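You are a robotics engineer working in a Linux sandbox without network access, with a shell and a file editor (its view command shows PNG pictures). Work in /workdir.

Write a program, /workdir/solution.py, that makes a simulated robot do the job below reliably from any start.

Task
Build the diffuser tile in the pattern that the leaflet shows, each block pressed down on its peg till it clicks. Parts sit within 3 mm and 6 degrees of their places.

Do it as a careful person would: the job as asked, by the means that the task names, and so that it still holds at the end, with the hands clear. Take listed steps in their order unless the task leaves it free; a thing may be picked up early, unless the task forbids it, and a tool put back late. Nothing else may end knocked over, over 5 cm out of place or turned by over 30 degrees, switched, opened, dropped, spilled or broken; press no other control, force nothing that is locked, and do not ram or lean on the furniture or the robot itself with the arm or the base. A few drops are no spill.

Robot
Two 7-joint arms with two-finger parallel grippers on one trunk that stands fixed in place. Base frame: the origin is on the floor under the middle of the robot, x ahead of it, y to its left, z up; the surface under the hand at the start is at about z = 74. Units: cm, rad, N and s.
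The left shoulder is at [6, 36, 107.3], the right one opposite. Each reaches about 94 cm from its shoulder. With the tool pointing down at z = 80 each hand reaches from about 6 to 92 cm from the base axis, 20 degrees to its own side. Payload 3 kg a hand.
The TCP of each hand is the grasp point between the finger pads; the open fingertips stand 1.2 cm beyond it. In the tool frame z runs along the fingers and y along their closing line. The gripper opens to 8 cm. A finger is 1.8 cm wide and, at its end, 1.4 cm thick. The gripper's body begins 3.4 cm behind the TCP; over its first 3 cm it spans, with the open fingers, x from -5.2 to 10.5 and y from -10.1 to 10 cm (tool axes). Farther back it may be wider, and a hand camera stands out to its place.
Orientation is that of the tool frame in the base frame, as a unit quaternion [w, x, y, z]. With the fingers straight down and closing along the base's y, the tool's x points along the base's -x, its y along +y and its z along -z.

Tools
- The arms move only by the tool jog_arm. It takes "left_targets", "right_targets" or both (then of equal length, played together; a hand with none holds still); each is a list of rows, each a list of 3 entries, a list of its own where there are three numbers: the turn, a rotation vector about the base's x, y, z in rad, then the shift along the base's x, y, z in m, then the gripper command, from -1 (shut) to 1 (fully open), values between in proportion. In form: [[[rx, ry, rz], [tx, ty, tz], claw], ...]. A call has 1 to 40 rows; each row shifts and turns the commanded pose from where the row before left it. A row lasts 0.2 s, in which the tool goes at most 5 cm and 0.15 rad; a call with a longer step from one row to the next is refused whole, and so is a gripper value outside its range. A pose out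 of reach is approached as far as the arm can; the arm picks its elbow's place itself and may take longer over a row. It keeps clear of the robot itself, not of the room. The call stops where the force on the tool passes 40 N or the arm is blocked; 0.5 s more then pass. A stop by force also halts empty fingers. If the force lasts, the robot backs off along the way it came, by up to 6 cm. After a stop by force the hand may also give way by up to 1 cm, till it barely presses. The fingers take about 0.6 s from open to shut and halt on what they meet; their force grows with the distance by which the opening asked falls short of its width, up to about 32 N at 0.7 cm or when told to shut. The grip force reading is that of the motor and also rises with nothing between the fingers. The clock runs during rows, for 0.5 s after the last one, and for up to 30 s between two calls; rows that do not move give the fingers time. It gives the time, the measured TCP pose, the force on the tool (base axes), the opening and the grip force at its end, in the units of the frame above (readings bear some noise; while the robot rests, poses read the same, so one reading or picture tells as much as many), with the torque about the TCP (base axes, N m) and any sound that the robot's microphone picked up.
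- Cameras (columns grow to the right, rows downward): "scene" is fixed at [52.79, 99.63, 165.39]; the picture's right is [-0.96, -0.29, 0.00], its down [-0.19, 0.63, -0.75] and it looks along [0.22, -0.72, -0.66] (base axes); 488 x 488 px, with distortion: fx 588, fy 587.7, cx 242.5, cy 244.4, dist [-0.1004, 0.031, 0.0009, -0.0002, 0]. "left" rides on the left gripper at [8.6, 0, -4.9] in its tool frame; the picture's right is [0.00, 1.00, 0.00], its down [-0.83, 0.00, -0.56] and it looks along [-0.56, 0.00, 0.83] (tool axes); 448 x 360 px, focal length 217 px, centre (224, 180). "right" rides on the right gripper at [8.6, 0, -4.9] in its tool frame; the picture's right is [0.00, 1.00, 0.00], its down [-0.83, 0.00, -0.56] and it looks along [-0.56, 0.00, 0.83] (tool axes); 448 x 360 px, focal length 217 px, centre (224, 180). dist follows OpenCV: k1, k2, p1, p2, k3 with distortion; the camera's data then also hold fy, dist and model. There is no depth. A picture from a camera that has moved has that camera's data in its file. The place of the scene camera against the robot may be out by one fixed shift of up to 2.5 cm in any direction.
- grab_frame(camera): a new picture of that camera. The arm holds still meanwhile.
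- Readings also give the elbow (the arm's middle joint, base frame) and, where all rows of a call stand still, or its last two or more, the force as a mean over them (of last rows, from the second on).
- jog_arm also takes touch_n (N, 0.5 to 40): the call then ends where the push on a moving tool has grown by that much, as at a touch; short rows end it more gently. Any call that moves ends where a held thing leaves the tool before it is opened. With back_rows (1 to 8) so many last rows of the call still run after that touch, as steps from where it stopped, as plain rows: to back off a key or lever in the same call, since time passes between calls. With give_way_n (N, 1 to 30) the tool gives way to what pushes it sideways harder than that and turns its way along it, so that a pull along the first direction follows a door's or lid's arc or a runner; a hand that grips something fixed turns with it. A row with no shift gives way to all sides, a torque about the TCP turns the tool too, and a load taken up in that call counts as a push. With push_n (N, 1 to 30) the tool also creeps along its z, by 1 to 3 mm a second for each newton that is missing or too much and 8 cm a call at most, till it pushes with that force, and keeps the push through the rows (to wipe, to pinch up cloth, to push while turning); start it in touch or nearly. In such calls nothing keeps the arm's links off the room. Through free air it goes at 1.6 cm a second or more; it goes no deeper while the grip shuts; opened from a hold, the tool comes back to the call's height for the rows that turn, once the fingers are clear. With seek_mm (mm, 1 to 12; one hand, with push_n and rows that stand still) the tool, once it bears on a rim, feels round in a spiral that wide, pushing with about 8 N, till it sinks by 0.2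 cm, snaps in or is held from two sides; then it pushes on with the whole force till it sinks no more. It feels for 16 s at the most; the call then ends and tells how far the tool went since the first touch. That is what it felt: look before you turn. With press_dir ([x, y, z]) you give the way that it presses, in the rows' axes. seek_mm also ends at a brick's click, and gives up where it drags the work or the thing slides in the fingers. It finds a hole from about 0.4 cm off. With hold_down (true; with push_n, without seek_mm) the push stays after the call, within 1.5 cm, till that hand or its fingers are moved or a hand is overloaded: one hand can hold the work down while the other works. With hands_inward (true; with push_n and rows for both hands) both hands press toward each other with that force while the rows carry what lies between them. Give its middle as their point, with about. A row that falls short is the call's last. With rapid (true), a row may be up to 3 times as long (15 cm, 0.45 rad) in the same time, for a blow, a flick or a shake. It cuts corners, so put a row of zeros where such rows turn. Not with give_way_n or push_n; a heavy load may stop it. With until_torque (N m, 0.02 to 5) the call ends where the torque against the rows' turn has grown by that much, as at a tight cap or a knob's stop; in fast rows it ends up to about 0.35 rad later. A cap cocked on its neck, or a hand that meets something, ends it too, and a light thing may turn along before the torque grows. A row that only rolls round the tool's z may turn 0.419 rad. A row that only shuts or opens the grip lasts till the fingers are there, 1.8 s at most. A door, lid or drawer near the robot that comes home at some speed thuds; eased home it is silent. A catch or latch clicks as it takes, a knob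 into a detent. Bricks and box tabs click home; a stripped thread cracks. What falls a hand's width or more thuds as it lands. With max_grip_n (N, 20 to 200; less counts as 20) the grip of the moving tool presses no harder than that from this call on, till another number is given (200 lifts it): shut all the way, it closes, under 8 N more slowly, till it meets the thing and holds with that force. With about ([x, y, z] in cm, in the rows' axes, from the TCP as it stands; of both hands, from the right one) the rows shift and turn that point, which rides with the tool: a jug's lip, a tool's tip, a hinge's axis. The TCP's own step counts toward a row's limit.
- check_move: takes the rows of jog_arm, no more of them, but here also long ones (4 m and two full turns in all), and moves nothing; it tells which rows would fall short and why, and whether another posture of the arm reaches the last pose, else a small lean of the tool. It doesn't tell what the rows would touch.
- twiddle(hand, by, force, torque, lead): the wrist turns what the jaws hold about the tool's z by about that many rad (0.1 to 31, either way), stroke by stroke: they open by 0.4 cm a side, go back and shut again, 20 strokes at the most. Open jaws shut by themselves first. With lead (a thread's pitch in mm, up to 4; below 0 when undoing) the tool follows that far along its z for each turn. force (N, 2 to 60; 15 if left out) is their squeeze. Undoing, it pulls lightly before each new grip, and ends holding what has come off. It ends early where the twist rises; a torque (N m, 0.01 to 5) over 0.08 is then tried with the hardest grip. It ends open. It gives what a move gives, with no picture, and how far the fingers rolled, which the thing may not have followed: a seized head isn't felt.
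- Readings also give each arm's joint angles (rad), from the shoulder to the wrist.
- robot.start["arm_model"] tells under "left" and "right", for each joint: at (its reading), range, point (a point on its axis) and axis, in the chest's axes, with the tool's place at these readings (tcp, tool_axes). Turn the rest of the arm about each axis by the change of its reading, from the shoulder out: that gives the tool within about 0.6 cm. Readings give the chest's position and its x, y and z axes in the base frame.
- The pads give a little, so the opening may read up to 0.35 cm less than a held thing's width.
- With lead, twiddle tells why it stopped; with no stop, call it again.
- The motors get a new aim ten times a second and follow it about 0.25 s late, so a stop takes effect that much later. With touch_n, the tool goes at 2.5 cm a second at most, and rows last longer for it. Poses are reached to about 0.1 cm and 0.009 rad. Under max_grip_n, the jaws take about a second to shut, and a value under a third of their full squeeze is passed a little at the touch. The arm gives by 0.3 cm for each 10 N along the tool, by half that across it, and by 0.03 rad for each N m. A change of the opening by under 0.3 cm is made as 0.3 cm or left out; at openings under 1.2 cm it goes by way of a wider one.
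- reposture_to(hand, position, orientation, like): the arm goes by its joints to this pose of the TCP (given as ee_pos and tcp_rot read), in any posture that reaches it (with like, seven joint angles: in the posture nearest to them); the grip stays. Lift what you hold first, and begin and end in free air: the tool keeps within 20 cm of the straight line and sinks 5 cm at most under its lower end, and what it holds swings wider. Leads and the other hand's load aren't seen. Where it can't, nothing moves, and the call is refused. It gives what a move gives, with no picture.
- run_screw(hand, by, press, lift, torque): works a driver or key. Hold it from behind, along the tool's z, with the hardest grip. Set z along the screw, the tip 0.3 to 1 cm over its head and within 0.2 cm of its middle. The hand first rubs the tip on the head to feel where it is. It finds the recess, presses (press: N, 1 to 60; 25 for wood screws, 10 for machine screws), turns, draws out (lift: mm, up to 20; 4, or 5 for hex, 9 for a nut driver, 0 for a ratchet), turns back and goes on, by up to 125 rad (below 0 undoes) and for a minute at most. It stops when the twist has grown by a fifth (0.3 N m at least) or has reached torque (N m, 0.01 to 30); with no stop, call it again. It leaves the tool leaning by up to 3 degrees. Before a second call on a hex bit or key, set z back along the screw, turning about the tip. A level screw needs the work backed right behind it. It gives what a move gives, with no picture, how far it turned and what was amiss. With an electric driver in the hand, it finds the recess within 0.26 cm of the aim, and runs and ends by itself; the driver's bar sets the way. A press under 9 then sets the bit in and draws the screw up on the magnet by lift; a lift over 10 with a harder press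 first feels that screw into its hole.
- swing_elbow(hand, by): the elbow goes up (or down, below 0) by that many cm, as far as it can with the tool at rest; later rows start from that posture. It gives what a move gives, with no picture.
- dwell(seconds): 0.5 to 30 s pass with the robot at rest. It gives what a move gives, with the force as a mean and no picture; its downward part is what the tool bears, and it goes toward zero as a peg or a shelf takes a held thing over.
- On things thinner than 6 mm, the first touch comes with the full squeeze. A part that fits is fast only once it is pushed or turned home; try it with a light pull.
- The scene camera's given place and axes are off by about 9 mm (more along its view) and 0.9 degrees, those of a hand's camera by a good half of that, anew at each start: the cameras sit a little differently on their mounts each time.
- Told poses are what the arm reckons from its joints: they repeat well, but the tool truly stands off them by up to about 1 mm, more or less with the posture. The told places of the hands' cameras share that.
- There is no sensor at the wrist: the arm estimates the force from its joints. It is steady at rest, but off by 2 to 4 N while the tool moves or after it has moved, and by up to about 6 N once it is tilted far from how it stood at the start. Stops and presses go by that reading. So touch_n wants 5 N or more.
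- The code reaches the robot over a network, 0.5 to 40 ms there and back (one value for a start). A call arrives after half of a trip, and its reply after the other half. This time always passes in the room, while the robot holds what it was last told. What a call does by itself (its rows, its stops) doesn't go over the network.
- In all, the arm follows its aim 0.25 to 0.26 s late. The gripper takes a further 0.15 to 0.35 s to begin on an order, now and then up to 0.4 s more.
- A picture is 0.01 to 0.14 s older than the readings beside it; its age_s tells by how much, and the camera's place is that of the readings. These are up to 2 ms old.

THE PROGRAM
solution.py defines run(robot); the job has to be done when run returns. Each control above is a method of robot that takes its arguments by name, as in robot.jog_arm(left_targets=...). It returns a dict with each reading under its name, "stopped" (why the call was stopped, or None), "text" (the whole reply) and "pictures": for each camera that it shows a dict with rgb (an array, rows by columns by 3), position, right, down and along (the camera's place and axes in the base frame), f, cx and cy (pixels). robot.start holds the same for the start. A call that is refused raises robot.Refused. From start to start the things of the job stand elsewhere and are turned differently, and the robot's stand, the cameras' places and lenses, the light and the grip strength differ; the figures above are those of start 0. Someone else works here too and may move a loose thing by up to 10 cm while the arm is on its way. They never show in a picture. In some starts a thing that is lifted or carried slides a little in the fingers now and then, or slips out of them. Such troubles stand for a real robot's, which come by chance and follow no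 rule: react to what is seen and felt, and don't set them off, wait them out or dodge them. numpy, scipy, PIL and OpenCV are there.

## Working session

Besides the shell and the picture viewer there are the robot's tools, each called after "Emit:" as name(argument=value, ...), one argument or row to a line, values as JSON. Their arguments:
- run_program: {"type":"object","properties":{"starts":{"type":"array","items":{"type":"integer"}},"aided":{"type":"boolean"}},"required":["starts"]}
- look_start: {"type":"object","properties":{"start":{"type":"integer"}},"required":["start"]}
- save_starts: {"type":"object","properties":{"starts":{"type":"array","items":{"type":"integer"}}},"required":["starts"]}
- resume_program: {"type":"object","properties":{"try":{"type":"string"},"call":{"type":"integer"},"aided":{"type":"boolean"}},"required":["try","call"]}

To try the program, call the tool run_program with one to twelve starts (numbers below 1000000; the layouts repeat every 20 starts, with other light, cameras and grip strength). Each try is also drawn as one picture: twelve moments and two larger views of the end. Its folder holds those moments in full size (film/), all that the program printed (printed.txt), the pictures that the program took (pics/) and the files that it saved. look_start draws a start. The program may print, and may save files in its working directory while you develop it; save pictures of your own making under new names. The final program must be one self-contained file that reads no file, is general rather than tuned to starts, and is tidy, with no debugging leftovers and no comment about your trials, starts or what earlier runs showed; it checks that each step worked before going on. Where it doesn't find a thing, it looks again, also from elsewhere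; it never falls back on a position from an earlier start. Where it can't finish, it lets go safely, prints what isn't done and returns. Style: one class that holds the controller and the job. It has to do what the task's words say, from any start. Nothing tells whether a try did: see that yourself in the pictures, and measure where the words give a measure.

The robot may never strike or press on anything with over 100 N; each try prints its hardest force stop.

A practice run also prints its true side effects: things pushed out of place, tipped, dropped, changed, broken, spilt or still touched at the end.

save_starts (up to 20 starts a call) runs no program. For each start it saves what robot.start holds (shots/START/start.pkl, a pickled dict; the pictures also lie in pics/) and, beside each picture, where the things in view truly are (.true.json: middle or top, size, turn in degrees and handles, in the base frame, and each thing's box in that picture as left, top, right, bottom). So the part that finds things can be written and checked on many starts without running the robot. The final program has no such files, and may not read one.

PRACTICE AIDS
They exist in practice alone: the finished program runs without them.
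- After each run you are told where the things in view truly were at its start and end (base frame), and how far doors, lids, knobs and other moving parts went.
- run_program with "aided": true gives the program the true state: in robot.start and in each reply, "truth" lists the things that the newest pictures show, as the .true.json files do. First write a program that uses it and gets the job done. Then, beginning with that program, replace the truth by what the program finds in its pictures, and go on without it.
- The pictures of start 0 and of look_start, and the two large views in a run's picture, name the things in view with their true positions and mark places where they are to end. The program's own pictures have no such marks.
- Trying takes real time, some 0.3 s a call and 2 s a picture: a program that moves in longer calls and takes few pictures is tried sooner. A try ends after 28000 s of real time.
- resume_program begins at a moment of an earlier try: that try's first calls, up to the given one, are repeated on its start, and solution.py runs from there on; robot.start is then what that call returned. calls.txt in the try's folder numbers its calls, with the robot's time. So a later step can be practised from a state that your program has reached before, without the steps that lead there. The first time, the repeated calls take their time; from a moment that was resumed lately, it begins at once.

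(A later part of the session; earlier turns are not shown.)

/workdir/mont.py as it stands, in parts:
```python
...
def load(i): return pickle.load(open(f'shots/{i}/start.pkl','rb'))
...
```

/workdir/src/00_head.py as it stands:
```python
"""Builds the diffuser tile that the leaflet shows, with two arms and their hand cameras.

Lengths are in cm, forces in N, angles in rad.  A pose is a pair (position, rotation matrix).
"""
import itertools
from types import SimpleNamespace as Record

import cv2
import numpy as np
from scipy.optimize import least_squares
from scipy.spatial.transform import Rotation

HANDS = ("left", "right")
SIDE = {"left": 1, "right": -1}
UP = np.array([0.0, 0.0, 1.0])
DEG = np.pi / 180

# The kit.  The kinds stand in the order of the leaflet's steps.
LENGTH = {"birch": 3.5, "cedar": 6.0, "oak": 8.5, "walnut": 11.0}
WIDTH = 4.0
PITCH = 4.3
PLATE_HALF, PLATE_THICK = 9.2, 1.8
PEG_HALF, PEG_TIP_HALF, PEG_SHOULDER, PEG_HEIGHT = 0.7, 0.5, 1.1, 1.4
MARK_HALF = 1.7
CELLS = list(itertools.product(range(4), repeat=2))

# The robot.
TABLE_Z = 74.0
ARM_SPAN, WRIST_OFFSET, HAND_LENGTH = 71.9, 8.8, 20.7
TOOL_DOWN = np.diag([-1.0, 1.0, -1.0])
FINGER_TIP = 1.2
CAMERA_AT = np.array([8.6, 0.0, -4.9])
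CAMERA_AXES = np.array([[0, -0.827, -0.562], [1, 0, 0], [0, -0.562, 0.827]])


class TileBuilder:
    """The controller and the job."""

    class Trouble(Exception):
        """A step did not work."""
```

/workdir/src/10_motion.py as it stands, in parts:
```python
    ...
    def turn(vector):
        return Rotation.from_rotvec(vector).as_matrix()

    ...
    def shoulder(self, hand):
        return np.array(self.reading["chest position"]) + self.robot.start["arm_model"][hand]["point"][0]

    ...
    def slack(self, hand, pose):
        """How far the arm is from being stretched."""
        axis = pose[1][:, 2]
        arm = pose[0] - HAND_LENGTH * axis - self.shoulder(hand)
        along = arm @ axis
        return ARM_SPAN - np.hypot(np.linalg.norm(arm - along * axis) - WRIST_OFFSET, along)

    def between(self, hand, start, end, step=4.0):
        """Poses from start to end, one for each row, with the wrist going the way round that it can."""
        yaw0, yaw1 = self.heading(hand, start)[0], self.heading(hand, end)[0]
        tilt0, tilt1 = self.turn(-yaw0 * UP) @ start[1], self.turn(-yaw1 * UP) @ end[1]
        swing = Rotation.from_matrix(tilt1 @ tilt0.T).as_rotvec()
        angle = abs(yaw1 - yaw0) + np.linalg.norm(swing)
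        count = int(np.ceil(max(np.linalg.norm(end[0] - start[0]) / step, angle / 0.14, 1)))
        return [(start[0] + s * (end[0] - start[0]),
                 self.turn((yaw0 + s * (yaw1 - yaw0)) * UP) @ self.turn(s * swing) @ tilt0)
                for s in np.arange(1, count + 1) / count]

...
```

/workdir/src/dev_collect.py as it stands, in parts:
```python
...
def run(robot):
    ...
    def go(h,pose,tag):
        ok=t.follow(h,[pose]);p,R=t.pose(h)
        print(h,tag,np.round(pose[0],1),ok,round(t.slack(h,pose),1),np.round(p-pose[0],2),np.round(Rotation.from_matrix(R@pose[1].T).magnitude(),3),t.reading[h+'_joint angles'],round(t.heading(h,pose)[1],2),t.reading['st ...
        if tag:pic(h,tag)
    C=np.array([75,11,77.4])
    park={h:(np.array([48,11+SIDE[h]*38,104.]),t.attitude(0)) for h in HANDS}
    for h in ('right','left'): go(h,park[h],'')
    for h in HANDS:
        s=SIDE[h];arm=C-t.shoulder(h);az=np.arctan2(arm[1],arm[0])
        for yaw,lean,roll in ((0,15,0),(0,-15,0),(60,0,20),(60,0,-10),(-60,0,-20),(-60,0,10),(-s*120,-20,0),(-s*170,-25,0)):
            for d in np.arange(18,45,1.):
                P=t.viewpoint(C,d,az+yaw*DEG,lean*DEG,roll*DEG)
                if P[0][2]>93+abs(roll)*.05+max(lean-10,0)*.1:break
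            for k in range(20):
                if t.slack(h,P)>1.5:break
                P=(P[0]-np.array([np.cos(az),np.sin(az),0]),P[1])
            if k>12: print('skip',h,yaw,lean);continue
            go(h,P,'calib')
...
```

Emit:
run_program(
  starts=[7],
)

```text
start 7: the program ran to its end; ended at 65 s after 54 calls; force stops 0; side effects: none; picture: runs/006_start7/film.png
truly, at the start (base frame, cm): tall walnut block middle [82.5, 26.5, 81.1], turned -97.0 degrees; tall walnut block middle [82.5, -4.5, 81.1], turned -90.0 degrees; tall walnut block middle [82.5, 33.8, 81.1], turned -92.0 degrees; long oak block middle [82.5, -11.8, 79.8], turned -95.0 degrees; long oak block middle [73.5, 26.5, 79.8], turned -86.0 degrees; long oak block middle [73.5, -4.5, 79.8], turned -89.0 degrees; long oak block middle [73.5, 33.8, 79.8], turned -85.0 degrees; medium cedar block middle [73.5, -11.8, 78.6], turned -87.0 degrees; medium cedar block middle [73.5, 41.0, 78.6], turned -97.0 degrees; medium cedar block middle [73.5, -19.0, 78.6], turned -89.0 degrees; medium cedar block middle [64.5, 26.5, 78.6], turned -93.0 degrees; short birch block middle [64.5, -4.5, 77.3], turned -98.0 degrees; short birch block middle [64.5, 33.8, 77.3], turned -95.0 degrees; short birch block middle [64.5, -11.8, 77.3], turned -94.0 degrees; short birch block middle [64.5, 41.0, 77.3], turned -91.0 degrees; diffuser back plate middle [75.0, 11.0, 77.2], turned -90.0 degrees
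truly, at the end (base frame, cm): tall walnut block middle [82.5, 26.5, 81.1], turned -97.0 degrees; tall walnut block middle [82.5, -4.5, 81.1], turned -90.0 degrees; tall walnut block middle [82.5, 33.8, 81.1], turned -92.0 degrees; long oak block middle [82.5, -11.8, 79.8], turned -95.0 degrees; long oak block middle [73.5, 26.5, 79.8], turned -86.0 degrees; long oak block middle [73.5, -4.5, 79.8], turned -89.0 degrees; long oak block middle [73.5, 33.8, 79.8], turned -85.0 degrees; medium cedar block middle [73.5, -11.8, 78.6], turned -87.0 degrees; medium cedar block middle [73.5, 41.0, 78.6], turned -97.0 degrees; medium cedar block middle [73.5, -19.0, 78.6], turned -89.0 degrees; medium cedar block middle [64.5, 26.5, 78.6], turned -93.0 degrees; short birch block middle [64.5, -4.5, 77.3], turned -98.0 degrees; short birch block middle [64.5, 33.8, 77.3], turned -95.0 degrees; short birch block middle [64.5, -11.8, 77.3], turned -94.0 degrees; short birch block middle [64.5, 41.0, 77.3], turned -91.0 degrees; reel deck stop button middle [66.6, 77.5, 89.4], slid to -0.0 (shut 0.0, open 0.2)
truly, parts that move: reel deck rewind button slides from 0 (shut) to 2 (open) mm: -0 at the start, -0 to -0 on the way, -0 at the end; reel deck stop button slides from 0 (shut) to 2 (open) mm: -0 at the start, -0 to -0 on the way, -0 at the end
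ft calib [73.1 11.3 93. ] True 16.9 [0.09 0.06 0.05] 0.003 [-0.12, 0.588, 0.499, 1.826, -0.756, 0.442, -2.435] 0.69 None
left survey [ 68.  25. 101.] True 12.0 [-0.04 -0.1   0.16] 0.01 [0.119, 0.398, 0.058, 1.648, 0.016, 1.265, 0.173] 1.9 None
left survey [ 66.  39. 101.] True 14.7 [ 0.02  0.04 -0.11] 0.009 [-0.028, 0.316, -0.023, 1.775, -0.002, 1.227, -0.056] 2.13 None
left survey [ 78.  39. 101.] True 7.0 [0.02 0.   0.09] 0.012 [-0.024, 0.597, -0.021, 1.365, 0.007, 1.178, -0.035] 2.12 None
left survey [ 76.  27. 101.] True 8.5 [0.06 0.05 0.  ] 0.002 [0.112, 0.545, 0.021, 1.452, -0.012, 1.145, 0.136] 1.95 None
left leaf [ 74.  11. 101.] True 15.0 [-0.03 -0.09 -0.04] 0.005 [0.396, 0.422, -0.033, 1.787, -0.272, 0.536, 0.572] 1.72 None
left leaf [ 80.   2. 100.] True 7.2 [-0.12  0.03  0.07] 0.005 [0.501, 0.705, -0.063, 1.372, -0.323, 0.62, 0.682] 1.65 None
left leaf [ 80.  20. 100.] True 13.7 [ 0.09 -0.24 -0.06] 0.004 [-0.016, 0.525, 0.251, 1.726, -0.098, 0.384, -0.101] 2.21 None
left  [ 48.  49. 104.] True 32.7 [0.02 0.18 0.1 ] 0.005 [-0.351, -0.288, 0.045, 2.466, 0.014, 0.96, -0.318] 2.38 None
right calib [64.8  4.  93.8] True 14.5 [-0.04  0.07  0.03] 0.009 [0.077, 0.613, 0.592, 1.74, -0.524, 0.67, 0.318] 2.08 None
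right calib [66.   4.9 93.1] True 1.9 [-0.01  0.02  0.09] 0.011 [0.323, 1.0, 0.534, 0.935, -0.41, 1.557, 0.157] 2.08 None
skip right 60 0
right calib [72.6  4.8 93.7] True 5.5 [ 0.14 -0.07  0.  ] 0.005 [0.136, 0.918, 0.661, 1.225, -0.693, 1.045, -0.77] 2.55 None
skip right -60 0
right calib [68.3 11.  93.7] True 5.5 [0.09 0.12 0.01] 0.006 [0.335, 0.855, 0.442, 1.239, -0.3, 0.96, 1.21] 0.98 None
right calib [73.7 10.7 93.1] True 1.5 [-4.04  0.09  0.5 ] 2.328 [0.466, 1.232, 0.475, 0.485, -0.297, 1.529, 0.274] 1.56 None
right calib [73.3 10.2 93. ] True 6.8 [-3.69  0.56  0.55] 3.113 [0.476, 1.243, 0.457, 0.459, -0.284, 1.541, 0.244] 0.68 None
right survey [ 68.  -3. 101.] True 5.4 [ 0.06 -0.04 -0.08] 0.008 [0.168, 0.695, 0.442, 1.25, -0.188, 1.403, 0.59] 1.59 None
right survey [ 66. -17. 101.] True 12.1 [-0.12  0.04  0.13] 0.006 [-0.061, 0.421, 0.417, 1.66, -0.113, 1.26, 0.377] 1.77 None
right survey [ 78. -17. 101.] True 4.7 [ 0.01 -0.01 -0.02] 0.011 [0.038, 0.733, 0.34, 1.178, -0.239, 1.276, 0.365] 1.82 None
right survey [ 76.  -5. 101.] True 2.6 [ 0.06 -0.09 -0.04] 0.009 [0.225, 0.827, 0.337, 1.018, -0.264, 1.33, 0.52] 1.66 None
right  [ 48. -27. 104.] True 33.6 [0.   0.09 0.11] 0.01 [-0.086, -0.333, 0.286, 2.496, 0.122, 0.969, 0.122] 1.87 None
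```

```bash
cd /workdir; d=$(ls -d runs/*_start7|tail -1); cat $d/printed.txt; cat > show.py <<'E'
import pickle,cv2,numpy as np,sys
def mont(ims,name,n=4,scale=1):
    ims=list(ims)
    while len(ims)%n: ims.append(ims[0]*0)
    m=np.vstack([np.hstack(ims[i:i+n]) for i in range(0,len(ims),n)])
    if scale!=1:m=cv2.resize(m,None,fx=scale,fy=scale,interpolation=cv2.INTER_AREA if scale<1 else cv2.INTER_CUBIC)
    cv2.imwrite(name,m[...,::-1])
if __name__=='__main__':
    L=pickle.load(open(sys.argv[1]+'/log.pkl','rb'))
    mont([cv2.rotate(l['pic']['rgb'],cv2.ROTATE_180) for l in L],'v/a.png',5,.65)
E
python3 show.py $d
```

```text
right  [ 48. -27. 104.] True 33.6 [-0.06 -0.07  0.05] 0.002 [-0.291, -0.363, 0.483, 2.496, 0.201, 0.981, 0.054] 1.87 None
left  [ 48.  49. 104.] True 32.7 [-0.07  0.04 -0.08] 0.004 [-0.127, -0.291, -0.171, 2.47, -0.056, 0.96, -0.258] 2.38 None
left calib [63.4 15.2 93.8] True 24.5 [ 0.04 -0.04  0.11] 0.008 [0.215, 0.265, 0.133, 2.176, -0.08, 0.449, 0.065] 2.08 None
left calib [74.2 11.3 93.1] True 2.0 [-0.07  0.05 -0.14] 0.008 [0.284, 0.929, 0.115, 0.972, -0.089, 1.504, 0.03] 2.08 None
left calib [68.9  3.3 94.6] True 2.2 [0.03 0.   0.09] 0.007 [0.557, 0.901, -0.077, 0.976, -0.065, 1.587, 1.211] 0.9 None
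left calib [68.5  9.3 93.7] True 15.5 [-0.04 -0.02  0.06] 0.007 [0.394, 0.471, -0.003, 1.808, 0.126, 0.714, 0.998] 0.97 None
left calib [75.2 20.8 94.6] True 2.1 [-0.02 -0.   -0.03] 0.005 [0.014, 0.927, 0.305, 0.967, -0.101, 1.597, -1.133] 2.47 None
left calib [71.1 16.4 93.7] True 15.5 [ 0.02  0.08 -0.09] 0.006 [0.07, 0.485, 0.257, 1.812, -0.305, 0.719, -0.888] 2.55 None
left calib [74.6 10.7 93.1] True 10.6 [-0.04 -0.12 -0.04] 0.003 [0.164, 0.667, 0.309, 1.538, -0.658, 0.904, -1.644] 1.56 None
left calib [73.1 11.3 93. ] True 16.9 [0.09 0.06 0.05] 0.003 [-0.12, 0.588, 0.499, 1.826, -0.756, 0.442, -2.435] 0.69 None
left survey [ 68.  25. 101.] True 12.0 [-0.04 -0.1   0.16] 0.01 [0.119, 0.398, 0.058, 1.648, 0.016, 1.265, 0.173] 1.9 None
left survey [ 66.  39. 101.] True 14.7 [ 0.02  0.04 -0.11] 0.009 [-0.028, 0.316, -0.023, 1.775, -0.002, 1.227, -0.056] 2.13 None
left survey [ 78.  39. 101.] True 7.0 [0.02 0.   0.09] 0.012 [-0.024, 0.597, -0.021, 1.365, 0.007, 1.178, -0.035] 2.12 None
left survey [ 76.  27. 101.] True 8.5 [0.06 0.05 0.  ] 0.002 [0.112, 0.545, 0.021, 1.452, -0.012, 1.145, 0.136] 1.95 None
left leaf [ 74.  11. 101.] True 15.0 [-0.03 -0.09 -0.04] 0.005 [0.396, 0.422, -0.033, 1.787, -0.272, 0.536, 0.572] 1.72 None
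left leaf [ 80.   2. 100.] True 7.2 [-0.12  0.03  0.07] 0.005 [0.501, 0.705, -0.063, 1.372, -0.323, 0.62, 0.682] 1.65 None
left leaf [ 80.  20. 100.] True 13.7 [ 0.09 -0.24 -0.06] 0.004 [-0.016, 0.525, 0.251, 1.726, -0.098, 0.384, -0.101] 2.21 None
left  [ 48.  49. 104.] True 32.7 [0.02 0.18 0.1 ] 0.005 [-0.351, -0.288, 0.045, 2.466, 0.014, 0.96, -0.318] 2.38 None
right calib [64.8  4.  93.8] True 14.5 [-0.04  0.07  0.03] 0.009 [0.077, 0.613, 0.592, 1.74, -0.524, 0.67, 0.318] 2.08 None
right calib [66.   4.9 93.1] True 1.9 [-0.01  0.02  0.09] 0.011 [0.323, 1.0, 0.534, 0.935, -0.41, 1.557, 0.157] 2.08 None
skip right 60 0
right calib [72.6  4.8 93.7] True 5.5 [ 0.14 -0.07  0.  ] 0.005 [0.136, 0.918, 0.661, 1.225, -0.693, 1.045, -0.77] 2.55 None
skip right -60 0
right calib [68.3 11.  93.7] True 5.5 [0.09 0.12 0.01] 0.006 [0.335, 0.855, 0.442, 1.239, -0.3, 0.96, 1.21] 0.98 None
right calib [73.7 10.7 93.1] True 1.5 [-4.04  0.09  0.5 ] 2.328 [0.466, 1.232, 0.475, 0.485, -0.297, 1.529, 0.274] 1.56 None
right calib [73.3 10.2 93. ] True 6.8 [-3.69  0.56  0.55] 3.113 [0.476, 1.243, 0.457, 0.459, -0.284, 1.541, 0.244] 0.68 None
right survey [ 68.  -3. 101.] True 5.4 [ 0.06 -0.04 -0.08] 0.008 [0.168, 0.695, 0.442, 1.25, -0.188, 1.403, 0.59] 1.59 None
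right survey [ 66. -17. 101.] True 12.1 [-0.12  0.04  0.13] 0.006 [-0.061, 0.421, 0.417, 1.66, -0.113, 1.26, 0.377] 1.77 None
right survey [ 78. -17. 101.] True 4.7 [ 0.01 -0.01 -0.02] 0.011 [0.038, 0.733, 0.34, 1.178, -0.239, 1.276, 0.365] 1.82 None
right survey [ 76.  -5. 101.] True 2.6 [ 0.06 -0.09 -0.04] 0.009 [0.225, 0.827, 0.337, 1.018, -0.264, 1.33, 0.52] 1.66 None
right  [ 48. -27. 104.] True 33.6 [0.   0.09 0.11] 0.01 [-0.086, -0.333, 0.286, 2.496, 0.122, 0.969, 0.122] 1.87 None
```

View /workdir/v/a.png

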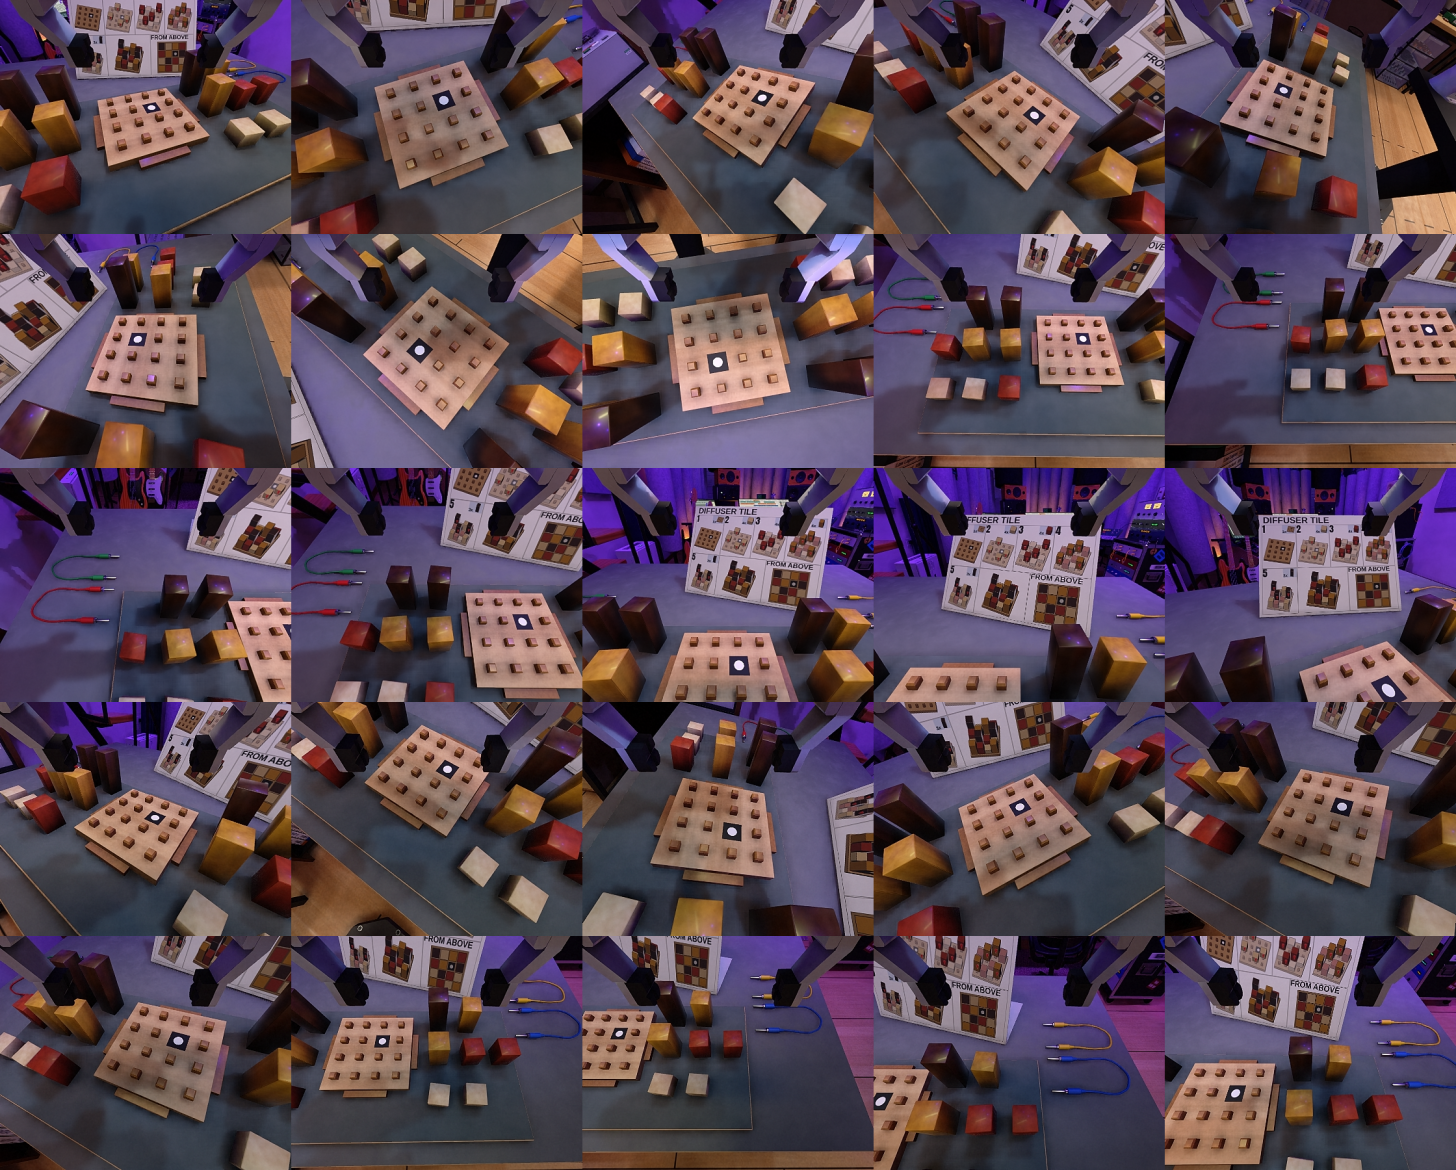

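```bash
cd /workdir; python3 - <<'E'
s=open('src/10_motion.py').read()
a=s.index("        return [(start[0] + s * (end[0]");b=s.index("    def jog")
s=s[:a]+'''        least = min(1.5, self.slack(hand, start), self.slack(hand, end)) - 0.1
        while True:
            poses = [self.within_reach(hand, (start[0] + s * (end[0] - start[0]),
                                              self.turn((yaw0 + s * (yaw1 - yaw0)) * UP) @ self.turn(s * swing) @ tilt0),
                                       least) for s in np.arange(1, count + 1) / count]
            if np.linalg.norm(np.diff([start[0]] + [p for p, _ in poses], axis=0), axis=1).max() < 4.9:
                return poses
            count += 1

    def within_reach(self, hand, pose, slack):
        """The pose, drawn level toward the shoulder till the arm has that much slack."""
        inward = (self.shoulder(hand) - pose[0]) * [1, 1, 0]
        for _ in range(4):
            missing = max(slack - self.slack(hand, pose), 0)
            pose = (pose[0] + inward / np.linalg.norm(inward) * missing, pose[1])
        return pose

'''+s[b:]
open('src/10_motion.py','w').write(s)
s=open('src/dev_collect.py').read()
s=s.replace("((0,15,0),(0,-15,0),(60,0,20),(60,0,-10),(-60,0,-20),(-60,0,10),(-s*120,-20,0),(-s*170,-25,0))","((0,20,0),(0,-10,0),(s*65,0,-s*20),(-s*65,0,s*25),(-s*120,-10,s*20),(-s*170,-25,0))")
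s=s.replace("        print(h,tag,","        if np.abs(p-pose[0]).max()>.3:print(h,tag,")
open('src/dev_collect.py','w').write(s)
E
cat src/00_head.py src/10_motion.py src/dev_collect.py > solution.py
```

```text
(no output)
```

Emit:
run_program(
  starts=[1,2,3,4,5,13],
)

```text
start 1: the program ran to its end; ended at 69 s after 50 calls; force stops 0; side effects: none; picture: runs/007_start1/film.png
truly, at the start (base frame, cm): tall walnut block middle [82.5, 26.5, 81.1], turned -97.0 degrees; tall walnut block middle [82.5, -4.5, 81.1], turned -90.0 degrees; tall walnut block middle [82.5, 33.8, 81.1], turned -92.0 degrees; long oak block middle [82.5, -11.8, 79.8], turned -95.0 degrees; long oak block middle [73.5, 26.5, 79.8], turned -86.0 degrees; long oak block middle [73.5, -4.5, 79.8], turned -89.0 degrees; long oak block middle [73.5, 33.8, 79.8], turned -85.0 degrees; medium cedar block middle [73.5, -11.8, 78.6], turned -87.0 degrees; medium cedar block middle [73.5, 41.0, 78.6], turned -97.0 degrees; medium cedar block middle [73.5, -19.0, 78.6], turned -89.0 degrees; medium cedar block middle [64.5, 26.5, 78.6], turned -93.0 degrees; short birch block middle [64.5, -4.5, 77.3], turned -98.0 degrees; short birch block middle [64.5, 33.8, 77.3], turned -95.0 degrees; short birch block middle [64.5, -11.8, 77.3], turned -94.0 degrees; short birch block middle [64.5, 41.0, 77.3], turned -91.0 degrees; diffuser board middle [72.0, 11.0, 75.3], turned -90.0 degrees
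truly, at the end (base frame, cm): tall walnut block middle [82.5, 26.5, 81.1], turned -97.0 degrees; tall walnut block middle [82.5, -4.5, 81.1], turned -90.0 degrees; tall walnut block middle [82.5, 33.8, 81.1], turned -92.0 degrees; long oak block middle [82.5, -11.8, 79.8], turned -95.0 degrees; long oak block middle [73.5, 26.5, 79.8], turned -86.0 degrees; long oak block middle [73.5, -4.5, 79.8], turned -89.0 degrees; long oak block middle [73.5, 33.8, 79.8], turned -85.0 degrees; medium cedar block middle [73.5, -11.8, 78.6], turned -87.0 degrees; medium cedar block middle [73.5, 41.0, 78.6], turned -97.0 degrees; medium cedar block middle [73.5, -19.0, 78.6], turned -89.0 degrees; medium cedar block middle [64.5, 26.5, 78.6], turned -93.0 degrees; short birch block middle [64.5, -4.5, 77.3], turned -98.0 degrees; short birch block middle [64.5, 33.8, 77.3], turned -95.0 degrees; short birch block middle [64.5, -11.8, 77.3], turned -94.0 degrees; short birch block middle [64.5, 41.0, 77.3], turned -91.0 degrees; red patch plug middle [80.2, 51.4, 74.7], turned 180.0 degrees

start 2: the program ran to its end; ended at 72 s after 50 calls; force stops 0; side effects: none; picture: runs/007_start2/film.png
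truly, at the start (base frame, cm): tall walnut block middle [82.5, 26.5, 81.1], turned -97.0 degrees; tall walnut block middle [82.5, -4.5, 81.1], turned -90.0 degrees; tall walnut block middle [82.5, 33.8, 81.1], turned -92.0 degrees; long oak block middle [82.5, -11.8, 79.8], turned -95.0 degrees; long oak block middle [73.5, 26.5, 79.8], turned -86.0 degrees; long oak block middle [73.5, -4.5, 79.8], turned -89.0 degrees; long oak block middle [73.5, 33.8, 79.8], turned -85.0 degrees; medium cedar block middle [73.5, -11.8, 78.6], turned -87.0 degrees; medium cedar block middle [73.5, 41.0, 78.6], turned -97.0 degrees; medium cedar block middle [73.5, -19.0, 78.6], turned -89.0 degrees; medium cedar block middle [64.5, 26.5, 78.6], turned -93.0 degrees; short birch block middle [64.5, -4.5, 77.3], turned -98.0 degrees; short birch block middle [64.5, 33.8, 77.3], turned -95.0 degrees; short birch block middle [64.5, -11.8, 77.3], turned -94.0 degrees; short birch block middle [64.5, 41.0, 77.3], turned -91.0 degrees; diffuser back plate middle [75.0, 11.0, 77.2], turned -90.0 degrees
truly, at the end (base frame, cm): tall walnut block middle [82.5, 26.5, 81.1], turned -97.0 degrees; tall walnut block middle [82.5, -4.5, 81.1], turned -90.0 degrees; tall walnut block middle [82.5, 33.8, 81.1], turned -92.0 degrees; long oak block middle [82.5, -11.8, 79.8], turned -95.0 degrees; long oak block middle [73.5, 26.5, 79.8], turned -86.0 degrees; long oak block middle [73.5, -4.5, 79.8], turned -89.0 degrees; long oak block middle [73.5, 33.8, 79.8], turned -85.0 degrees; medium cedar block middle [73.5, -11.8, 78.6], turned -87.0 degrees; medium cedar block middle [73.5, 41.0, 78.6], turned -97.0 degrees; medium cedar block middle [73.5, -19.0, 78.6], turned -89.0 degrees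; medium cedar block middle [64.5, 26.5, 78.6], turned -93.0 degrees; short birch block middle [64.5, -4.5, 77.3], turned -98.0 degrees; short birch block middle [64.5, -11.8, 77.3], turned -94.0 degrees; reel deck rewind button middle [54.0, 77.5, 89.4], slid to -0.0 (shut 0.0, open 0.2); reel deck wind button middle [58.2, 77.5, 89.4], slid to -0.0 (shut 0.0, open 0.2); reel deck play button middle [62.4, 77.5, 89.4], slid to -0.0 (shut 0.0, open 0.2)
truly, parts that move: reel deck rewind button slides from 0 (shut) to 2 (open) mm: -0 at the start, -0 to -0 on the way, -0 at the end; reel deck wind button slides from 0 (shut) to 2 (open) mm: -0 at the start, -0 to -0 on the way, -0 at the end; reel deck play button slides from 0 (shut) to 2 (open) mm: -0 at the start, -0 to -0 on the way, -0 at the end

start 3: the program ran to its end; ended at 70 s after 50 calls; force stops 0; side effects: none; picture: runs/007_start3/film.png
truly, at the start (base frame, cm): tall walnut block middle [82.5, 26.5, 81.1], turned -97.0 degrees; tall walnut block middle [82.5, -4.5, 81.1], turned -90.0 degrees; tall walnut block middle [82.5, 33.8, 81.1], turned -92.0 degrees; long oak block middle [82.5, -11.8, 79.8], turned -95.0 degrees; long oak block middle [73.5, 26.5, 79.8], turned -86.0 degrees; long oak block middle [73.5, -4.5, 79.8], turned -89.0 degrees; long oak block middle [73.5, 33.8, 79.8], turned -85.0 degrees; medium cedar block middle [73.5, -11.8, 78.6], turned -87.0 degrees; medium cedar block middle [73.5, 41.0, 78.6], turned -97.0 degrees; medium cedar block middle [73.5, -19.0, 78.6], turned -89.0 degrees; medium cedar block middle [64.5, 26.5, 78.6], turned -93.0 degrees; short birch block middle [64.5, -4.5, 77.3], turned -98.0 degrees; short birch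 block middle [64.5, 33.8, 77.3], turned -95.0 degrees; short birch block middle [64.5, -11.8, 77.3], turned -94.0 degrees; short birch block middle [64.5, 41.0, 77.3], turned -91.0 degrees; diffuser back plate middle [75.0, 11.0, 77.2], turned -90.0 degrees
truly, at the end (base frame, cm): tall walnut block middle [82.5, 26.5, 81.1], turned -97.0 degrees; tall walnut block middle [82.5, -4.5, 81.1], turned -90.0 degrees; tall walnut block middle [82.5, 33.8, 81.1], turned -92.0 degrees; long oak block middle [82.5, -11.8, 79.8], turned -95.0 degrees; long oak block middle [73.5, 26.5, 79.8], turned -86.0 degrees; long oak block middle [73.5, -4.5, 79.8], turned -89.0 degrees; long oak block middle [73.5, 33.8, 79.8], turned -85.0 degrees; medium cedar block middle [73.5, -11.8, 78.6], turned -87.0 degrees; medium cedar block middle [73.5, 41.0, 78.6], turned -97.0 degrees; medium cedar block middle [73.5, -19.0, 78.6], turned -89.0 degrees; medium cedar block middle [64.5, 26.5, 78.6], turned -93.0 degrees; short birch block middle [64.5, -4.5, 77.3], turned -98.0 degrees; short birch block middle [64.5, 33.8, 77.3], turned -95.0 degrees; short birch block middle [64.5, -11.8, 77.3], turned -94.0 degrees; short birch block middle [64.5, 41.0, 77.3], turned -91.0 degrees; reel deck wind button middle [58.2, 77.5, 89.4], slid to -0.0 (shut 0.0, open 0.2)
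truly, parts that move: reel deck zero button slides from 0 (shut) to 2 (open) mm: -0 at the start, -0 to -0 on the way, -0 at the end; reel deck wind button slides from 0 (shut) to 2 (open) mm: -0 at the start, -0 to -0 on the way, -0 at the end

start 4: the program ran to its end; ended at 70 s after 50 calls; force stops 0; side effects: none; picture: runs/007_start4/film.png
truly, at the start (base frame, cm): tall walnut block middle [82.5, 26.5, 81.1], turned -97.0 degrees; tall walnut block middle [82.5, -4.5, 81.1], turned -90.0 degrees; tall walnut block middle [82.5, 33.8, 81.1], turned -92.0 degrees; long oak block middle [82.5, -11.8, 79.8], turned -95.0 degrees; long oak block middle [73.5, 26.5, 79.8], turned -86.0 degrees; long oak block middle [73.5, -4.5, 79.8], turned -89.0 degrees; long oak block middle [73.5, 33.8, 79.8], turned -85.0 degrees; medium cedar block middle [73.5, -11.8, 78.6], turned -87.0 degrees; medium cedar block middle [73.5, 41.0, 78.6], turned -97.0 degrees; medium cedar block middle [73.5, -19.0, 78.6], turned -89.0 degrees; medium cedar block middle [64.5, 26.5, 78.6], turned -93.0 degrees; short birch block middle [64.5, -4.5, 77.3], turned -98.0 degrees; short birch block middle [64.5, 33.8, 77.3], turned -95.0 degrees; short birch block middle [64.5, -11.8, 77.3], turned -94.0 degrees; short birch block middle [64.5, 41.0, 77.3], turned -91.0 degrees; blue patch plug middle [80.2, -29.4, 74.7], turned 0.0 degrees
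truly, at the end (base frame, cm): tall walnut block middle [82.5, 26.5, 81.1], turned -97.0 degrees; tall walnut block middle [82.5, -4.5, 81.1], turned -90.0 degrees; tall walnut block middle [82.5, 33.8, 81.1], turned -92.0 degrees; long oak block middle [82.5, -11.8, 79.8], turned -95.0 degrees; long oak block middle [73.5, 26.5, 79.8], turned -86.0 degrees; long oak block middle [73.5, -4.5, 79.8], turned -89.0 degrees; long oak block middle [73.5, 33.8, 79.8], turned -85.0 degrees; medium cedar block middle [73.5, -11.8, 78.6], turned -87.0 degrees; medium cedar block middle [73.5, 41.0, 78.6], turned -97.0 degrees; medium cedar block middle [73.5, -19.0, 78.6], turned -89.0 degrees; short birch block middle [64.5, -4.5, 77.3], turned -98.0 degrees; short birch block middle [64.5, 33.8, 77.3], turned -95.0 degrees; short birch block middle [64.5, -11.8, 77.3], turned -94.0 degrees; short birch block middle [64.5, 41.0, 77.3], turned -91.0 degrees; blue patch plug middle [80.2, -29.4, 74.7], turned 0.0 degrees; red patch plug middle [80.2, 51.4, 74.7], turned -180.0 degrees

start 5: the program ran to its end; ended at 69 s after 50 calls; force stops 0; side effects: none; picture: runs/007_start5/film.png
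truly, at the start (base frame, cm): tall walnut block middle [82.5, 26.5, 81.1], turned -97.0 degrees; tall walnut block middle [82.5, -4.5, 81.1], turned -90.0 degrees; tall walnut block middle [82.5, 33.8, 81.1], turned -92.0 degrees; long oak block middle [82.5, -11.8, 79.8], turned -95.0 degrees; long oak block middle [73.5, 26.5, 79.8], turned -86.0 degrees; long oak block middle [73.5, -4.5, 79.8], turned -89.0 degrees; long oak block middle [73.5, 33.8, 79.8], turned -85.0 degrees; medium cedar block middle [73.5, -11.8, 78.6], turned -87.0 degrees; medium cedar block middle [73.5, 41.0, 78.6], turned -97.0 degrees; medium cedar block middle [73.5, -19.0, 78.6], turned -89.0 degrees; medium cedar block middle [64.5, 26.5, 78.6], turned -93.0 degrees; short birch block middle [64.5, -4.5, 77.3], turned -98.0 degrees; short birch block middle [64.5, 33.8, 77.3], turned -95.0 degrees; short birch block middle [64.5, -11.8, 77.3], turned -94.0 degrees; short birch block middle [64.5, 41.0, 77.3], turned -91.0 degrees; diffuser board middle [72.0, 11.0, 75.3], turned -90.0 degrees
truly, at the end (base frame, cm): tall walnut block middle [82.5, 26.5, 81.1], turned -97.0 degrees; tall walnut block middle [82.5, -4.5, 81.1], turned -90.0 degrees; tall walnut block middle [82.5, 33.8, 81.1], turned -92.0 degrees; long oak block middle [82.5, -11.8, 79.8], turned -95.0 degrees; long oak block middle [73.5, 26.5, 79.8], turned -86.0 degrees; long oak block middle [73.5, -4.5, 79.8], turned -89.0 degrees; long oak block middle [73.5, 33.8, 79.8], turned -85.0 degrees; medium cedar block middle [73.5, -11.8, 78.6], turned -87.0 degrees; medium cedar block middle [73.5, 41.0, 78.6], turned -97.0 degrees; medium cedar block middle [73.5, -19.0, 78.6], turned -89.0 degrees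; medium cedar block middle [64.5, 26.5, 78.6], turned -93.0 degrees; short birch block middle [64.5, -4.5, 77.3], turned -98.0 degrees; short birch block middle [64.5, 33.8, 77.3], turned -95.0 degrees; short birch block middle [64.5, -11.8, 77.3], turned -94.0 degrees; short birch block middle [64.5, 41.0, 77.3], turned -91.0 degrees; reel deck rewind button middle [54.0, 77.5, 89.4], slid to -0.0 (shut 0.0, open 0.2)
truly, parts that move: reel deck stop button slides from 0 (shut) to 2 (open) mm: -0 at the start, -0 to -0 on the way, -0 at the end; reel deck rewind button slides from 0 (shut) to 2 (open) mm: -0 at the start, -0 to -0 on the way, -0 at the end
left leaf [ 80.  20. 100.] True 13.7 [ 0.01 -0.34 -0.07] 0.005 [-0.028, 0.527, 0.265, 1.73, -0.108, 0.382, -0.089] 2.21 None

start 13: the program ran to its end; ended at 67 s after 50 calls; force stops 0; side effects: none; picture: runs/007_start13/film.png
truly, at the start (base frame, cm): tall walnut block middle [82.5, 26.5, 81.1], turned -97.0 degrees; tall walnut block middle [82.5, -4.5, 81.1], turned -90.0 degrees; tall walnut block middle [82.5, 33.8, 81.1], turned -92.0 degrees; long oak block middle [82.5, -11.8, 79.8], turned -95.0 degrees; long oak block middle [73.5, 26.5, 79.8], turned -86.0 degrees; long oak block middle [73.5, -4.5, 79.8], turned -89.0 degrees; long oak block middle [73.5, 33.8, 79.8], turned -85.0 degrees; medium cedar block middle [73.5, -11.8, 78.6], turned -87.0 degrees; medium cedar block middle [73.5, 41.0, 78.6], turned -97.0 degrees; medium cedar block middle [73.5, -19.0, 78.6], turned -89.0 degrees; medium cedar block middle [64.5, 26.5, 78.6], turned -93.0 degrees; short birch block middle [64.5, -4.5, 77.3], turned -98.0 degrees; short birch block middle [64.5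, 33.8, 77.3], turned -95.0 degrees; short birch block middle [64.5, -11.8, 77.3], turned -94.0 degrees; short birch block middle [64.5, 41.0, 77.3], turned -91.0 degrees; diffuser board middle [72.0, 11.0, 75.3], turned -90.0 degrees
truly, at the end (base frame, cm): tall walnut block middle [82.5, 26.5, 81.1], turned -97.0 degrees; tall walnut block middle [82.5, -4.5, 81.1], turned -90.0 degrees; tall walnut block middle [82.5, 33.8, 81.1], turned -92.0 degrees; long oak block middle [82.5, -11.8, 79.8], turned -95.0 degrees; long oak block middle [73.5, 26.5, 79.8], turned -86.0 degrees; long oak block middle [73.5, -4.5, 79.8], turned -89.0 degrees; long oak block middle [73.5, 33.8, 79.8], turned -85.0 degrees; medium cedar block middle [73.5, -11.8, 78.6], turned -87.0 degrees; medium cedar block middle [73.5, 41.0, 78.6], turned -97.0 degrees; medium cedar block middle [73.5, -19.0, 78.6], turned -89.0 degrees; medium cedar block middle [64.5, 26.5, 78.6], turned -93.0 degrees; short birch block middle [64.5, -4.5, 77.3], turned -98.0 degrees; short birch block middle [64.5, 33.8, 77.3], turned -95.0 degrees; short birch block middle [64.5, -11.8, 77.3], turned -94.0 degrees; short birch block middle [64.5, 41.0, 77.3], turned -91.0 degrees; red patch plug middle [80.2, 51.4, 74.7], turned 180.0 degrees
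```

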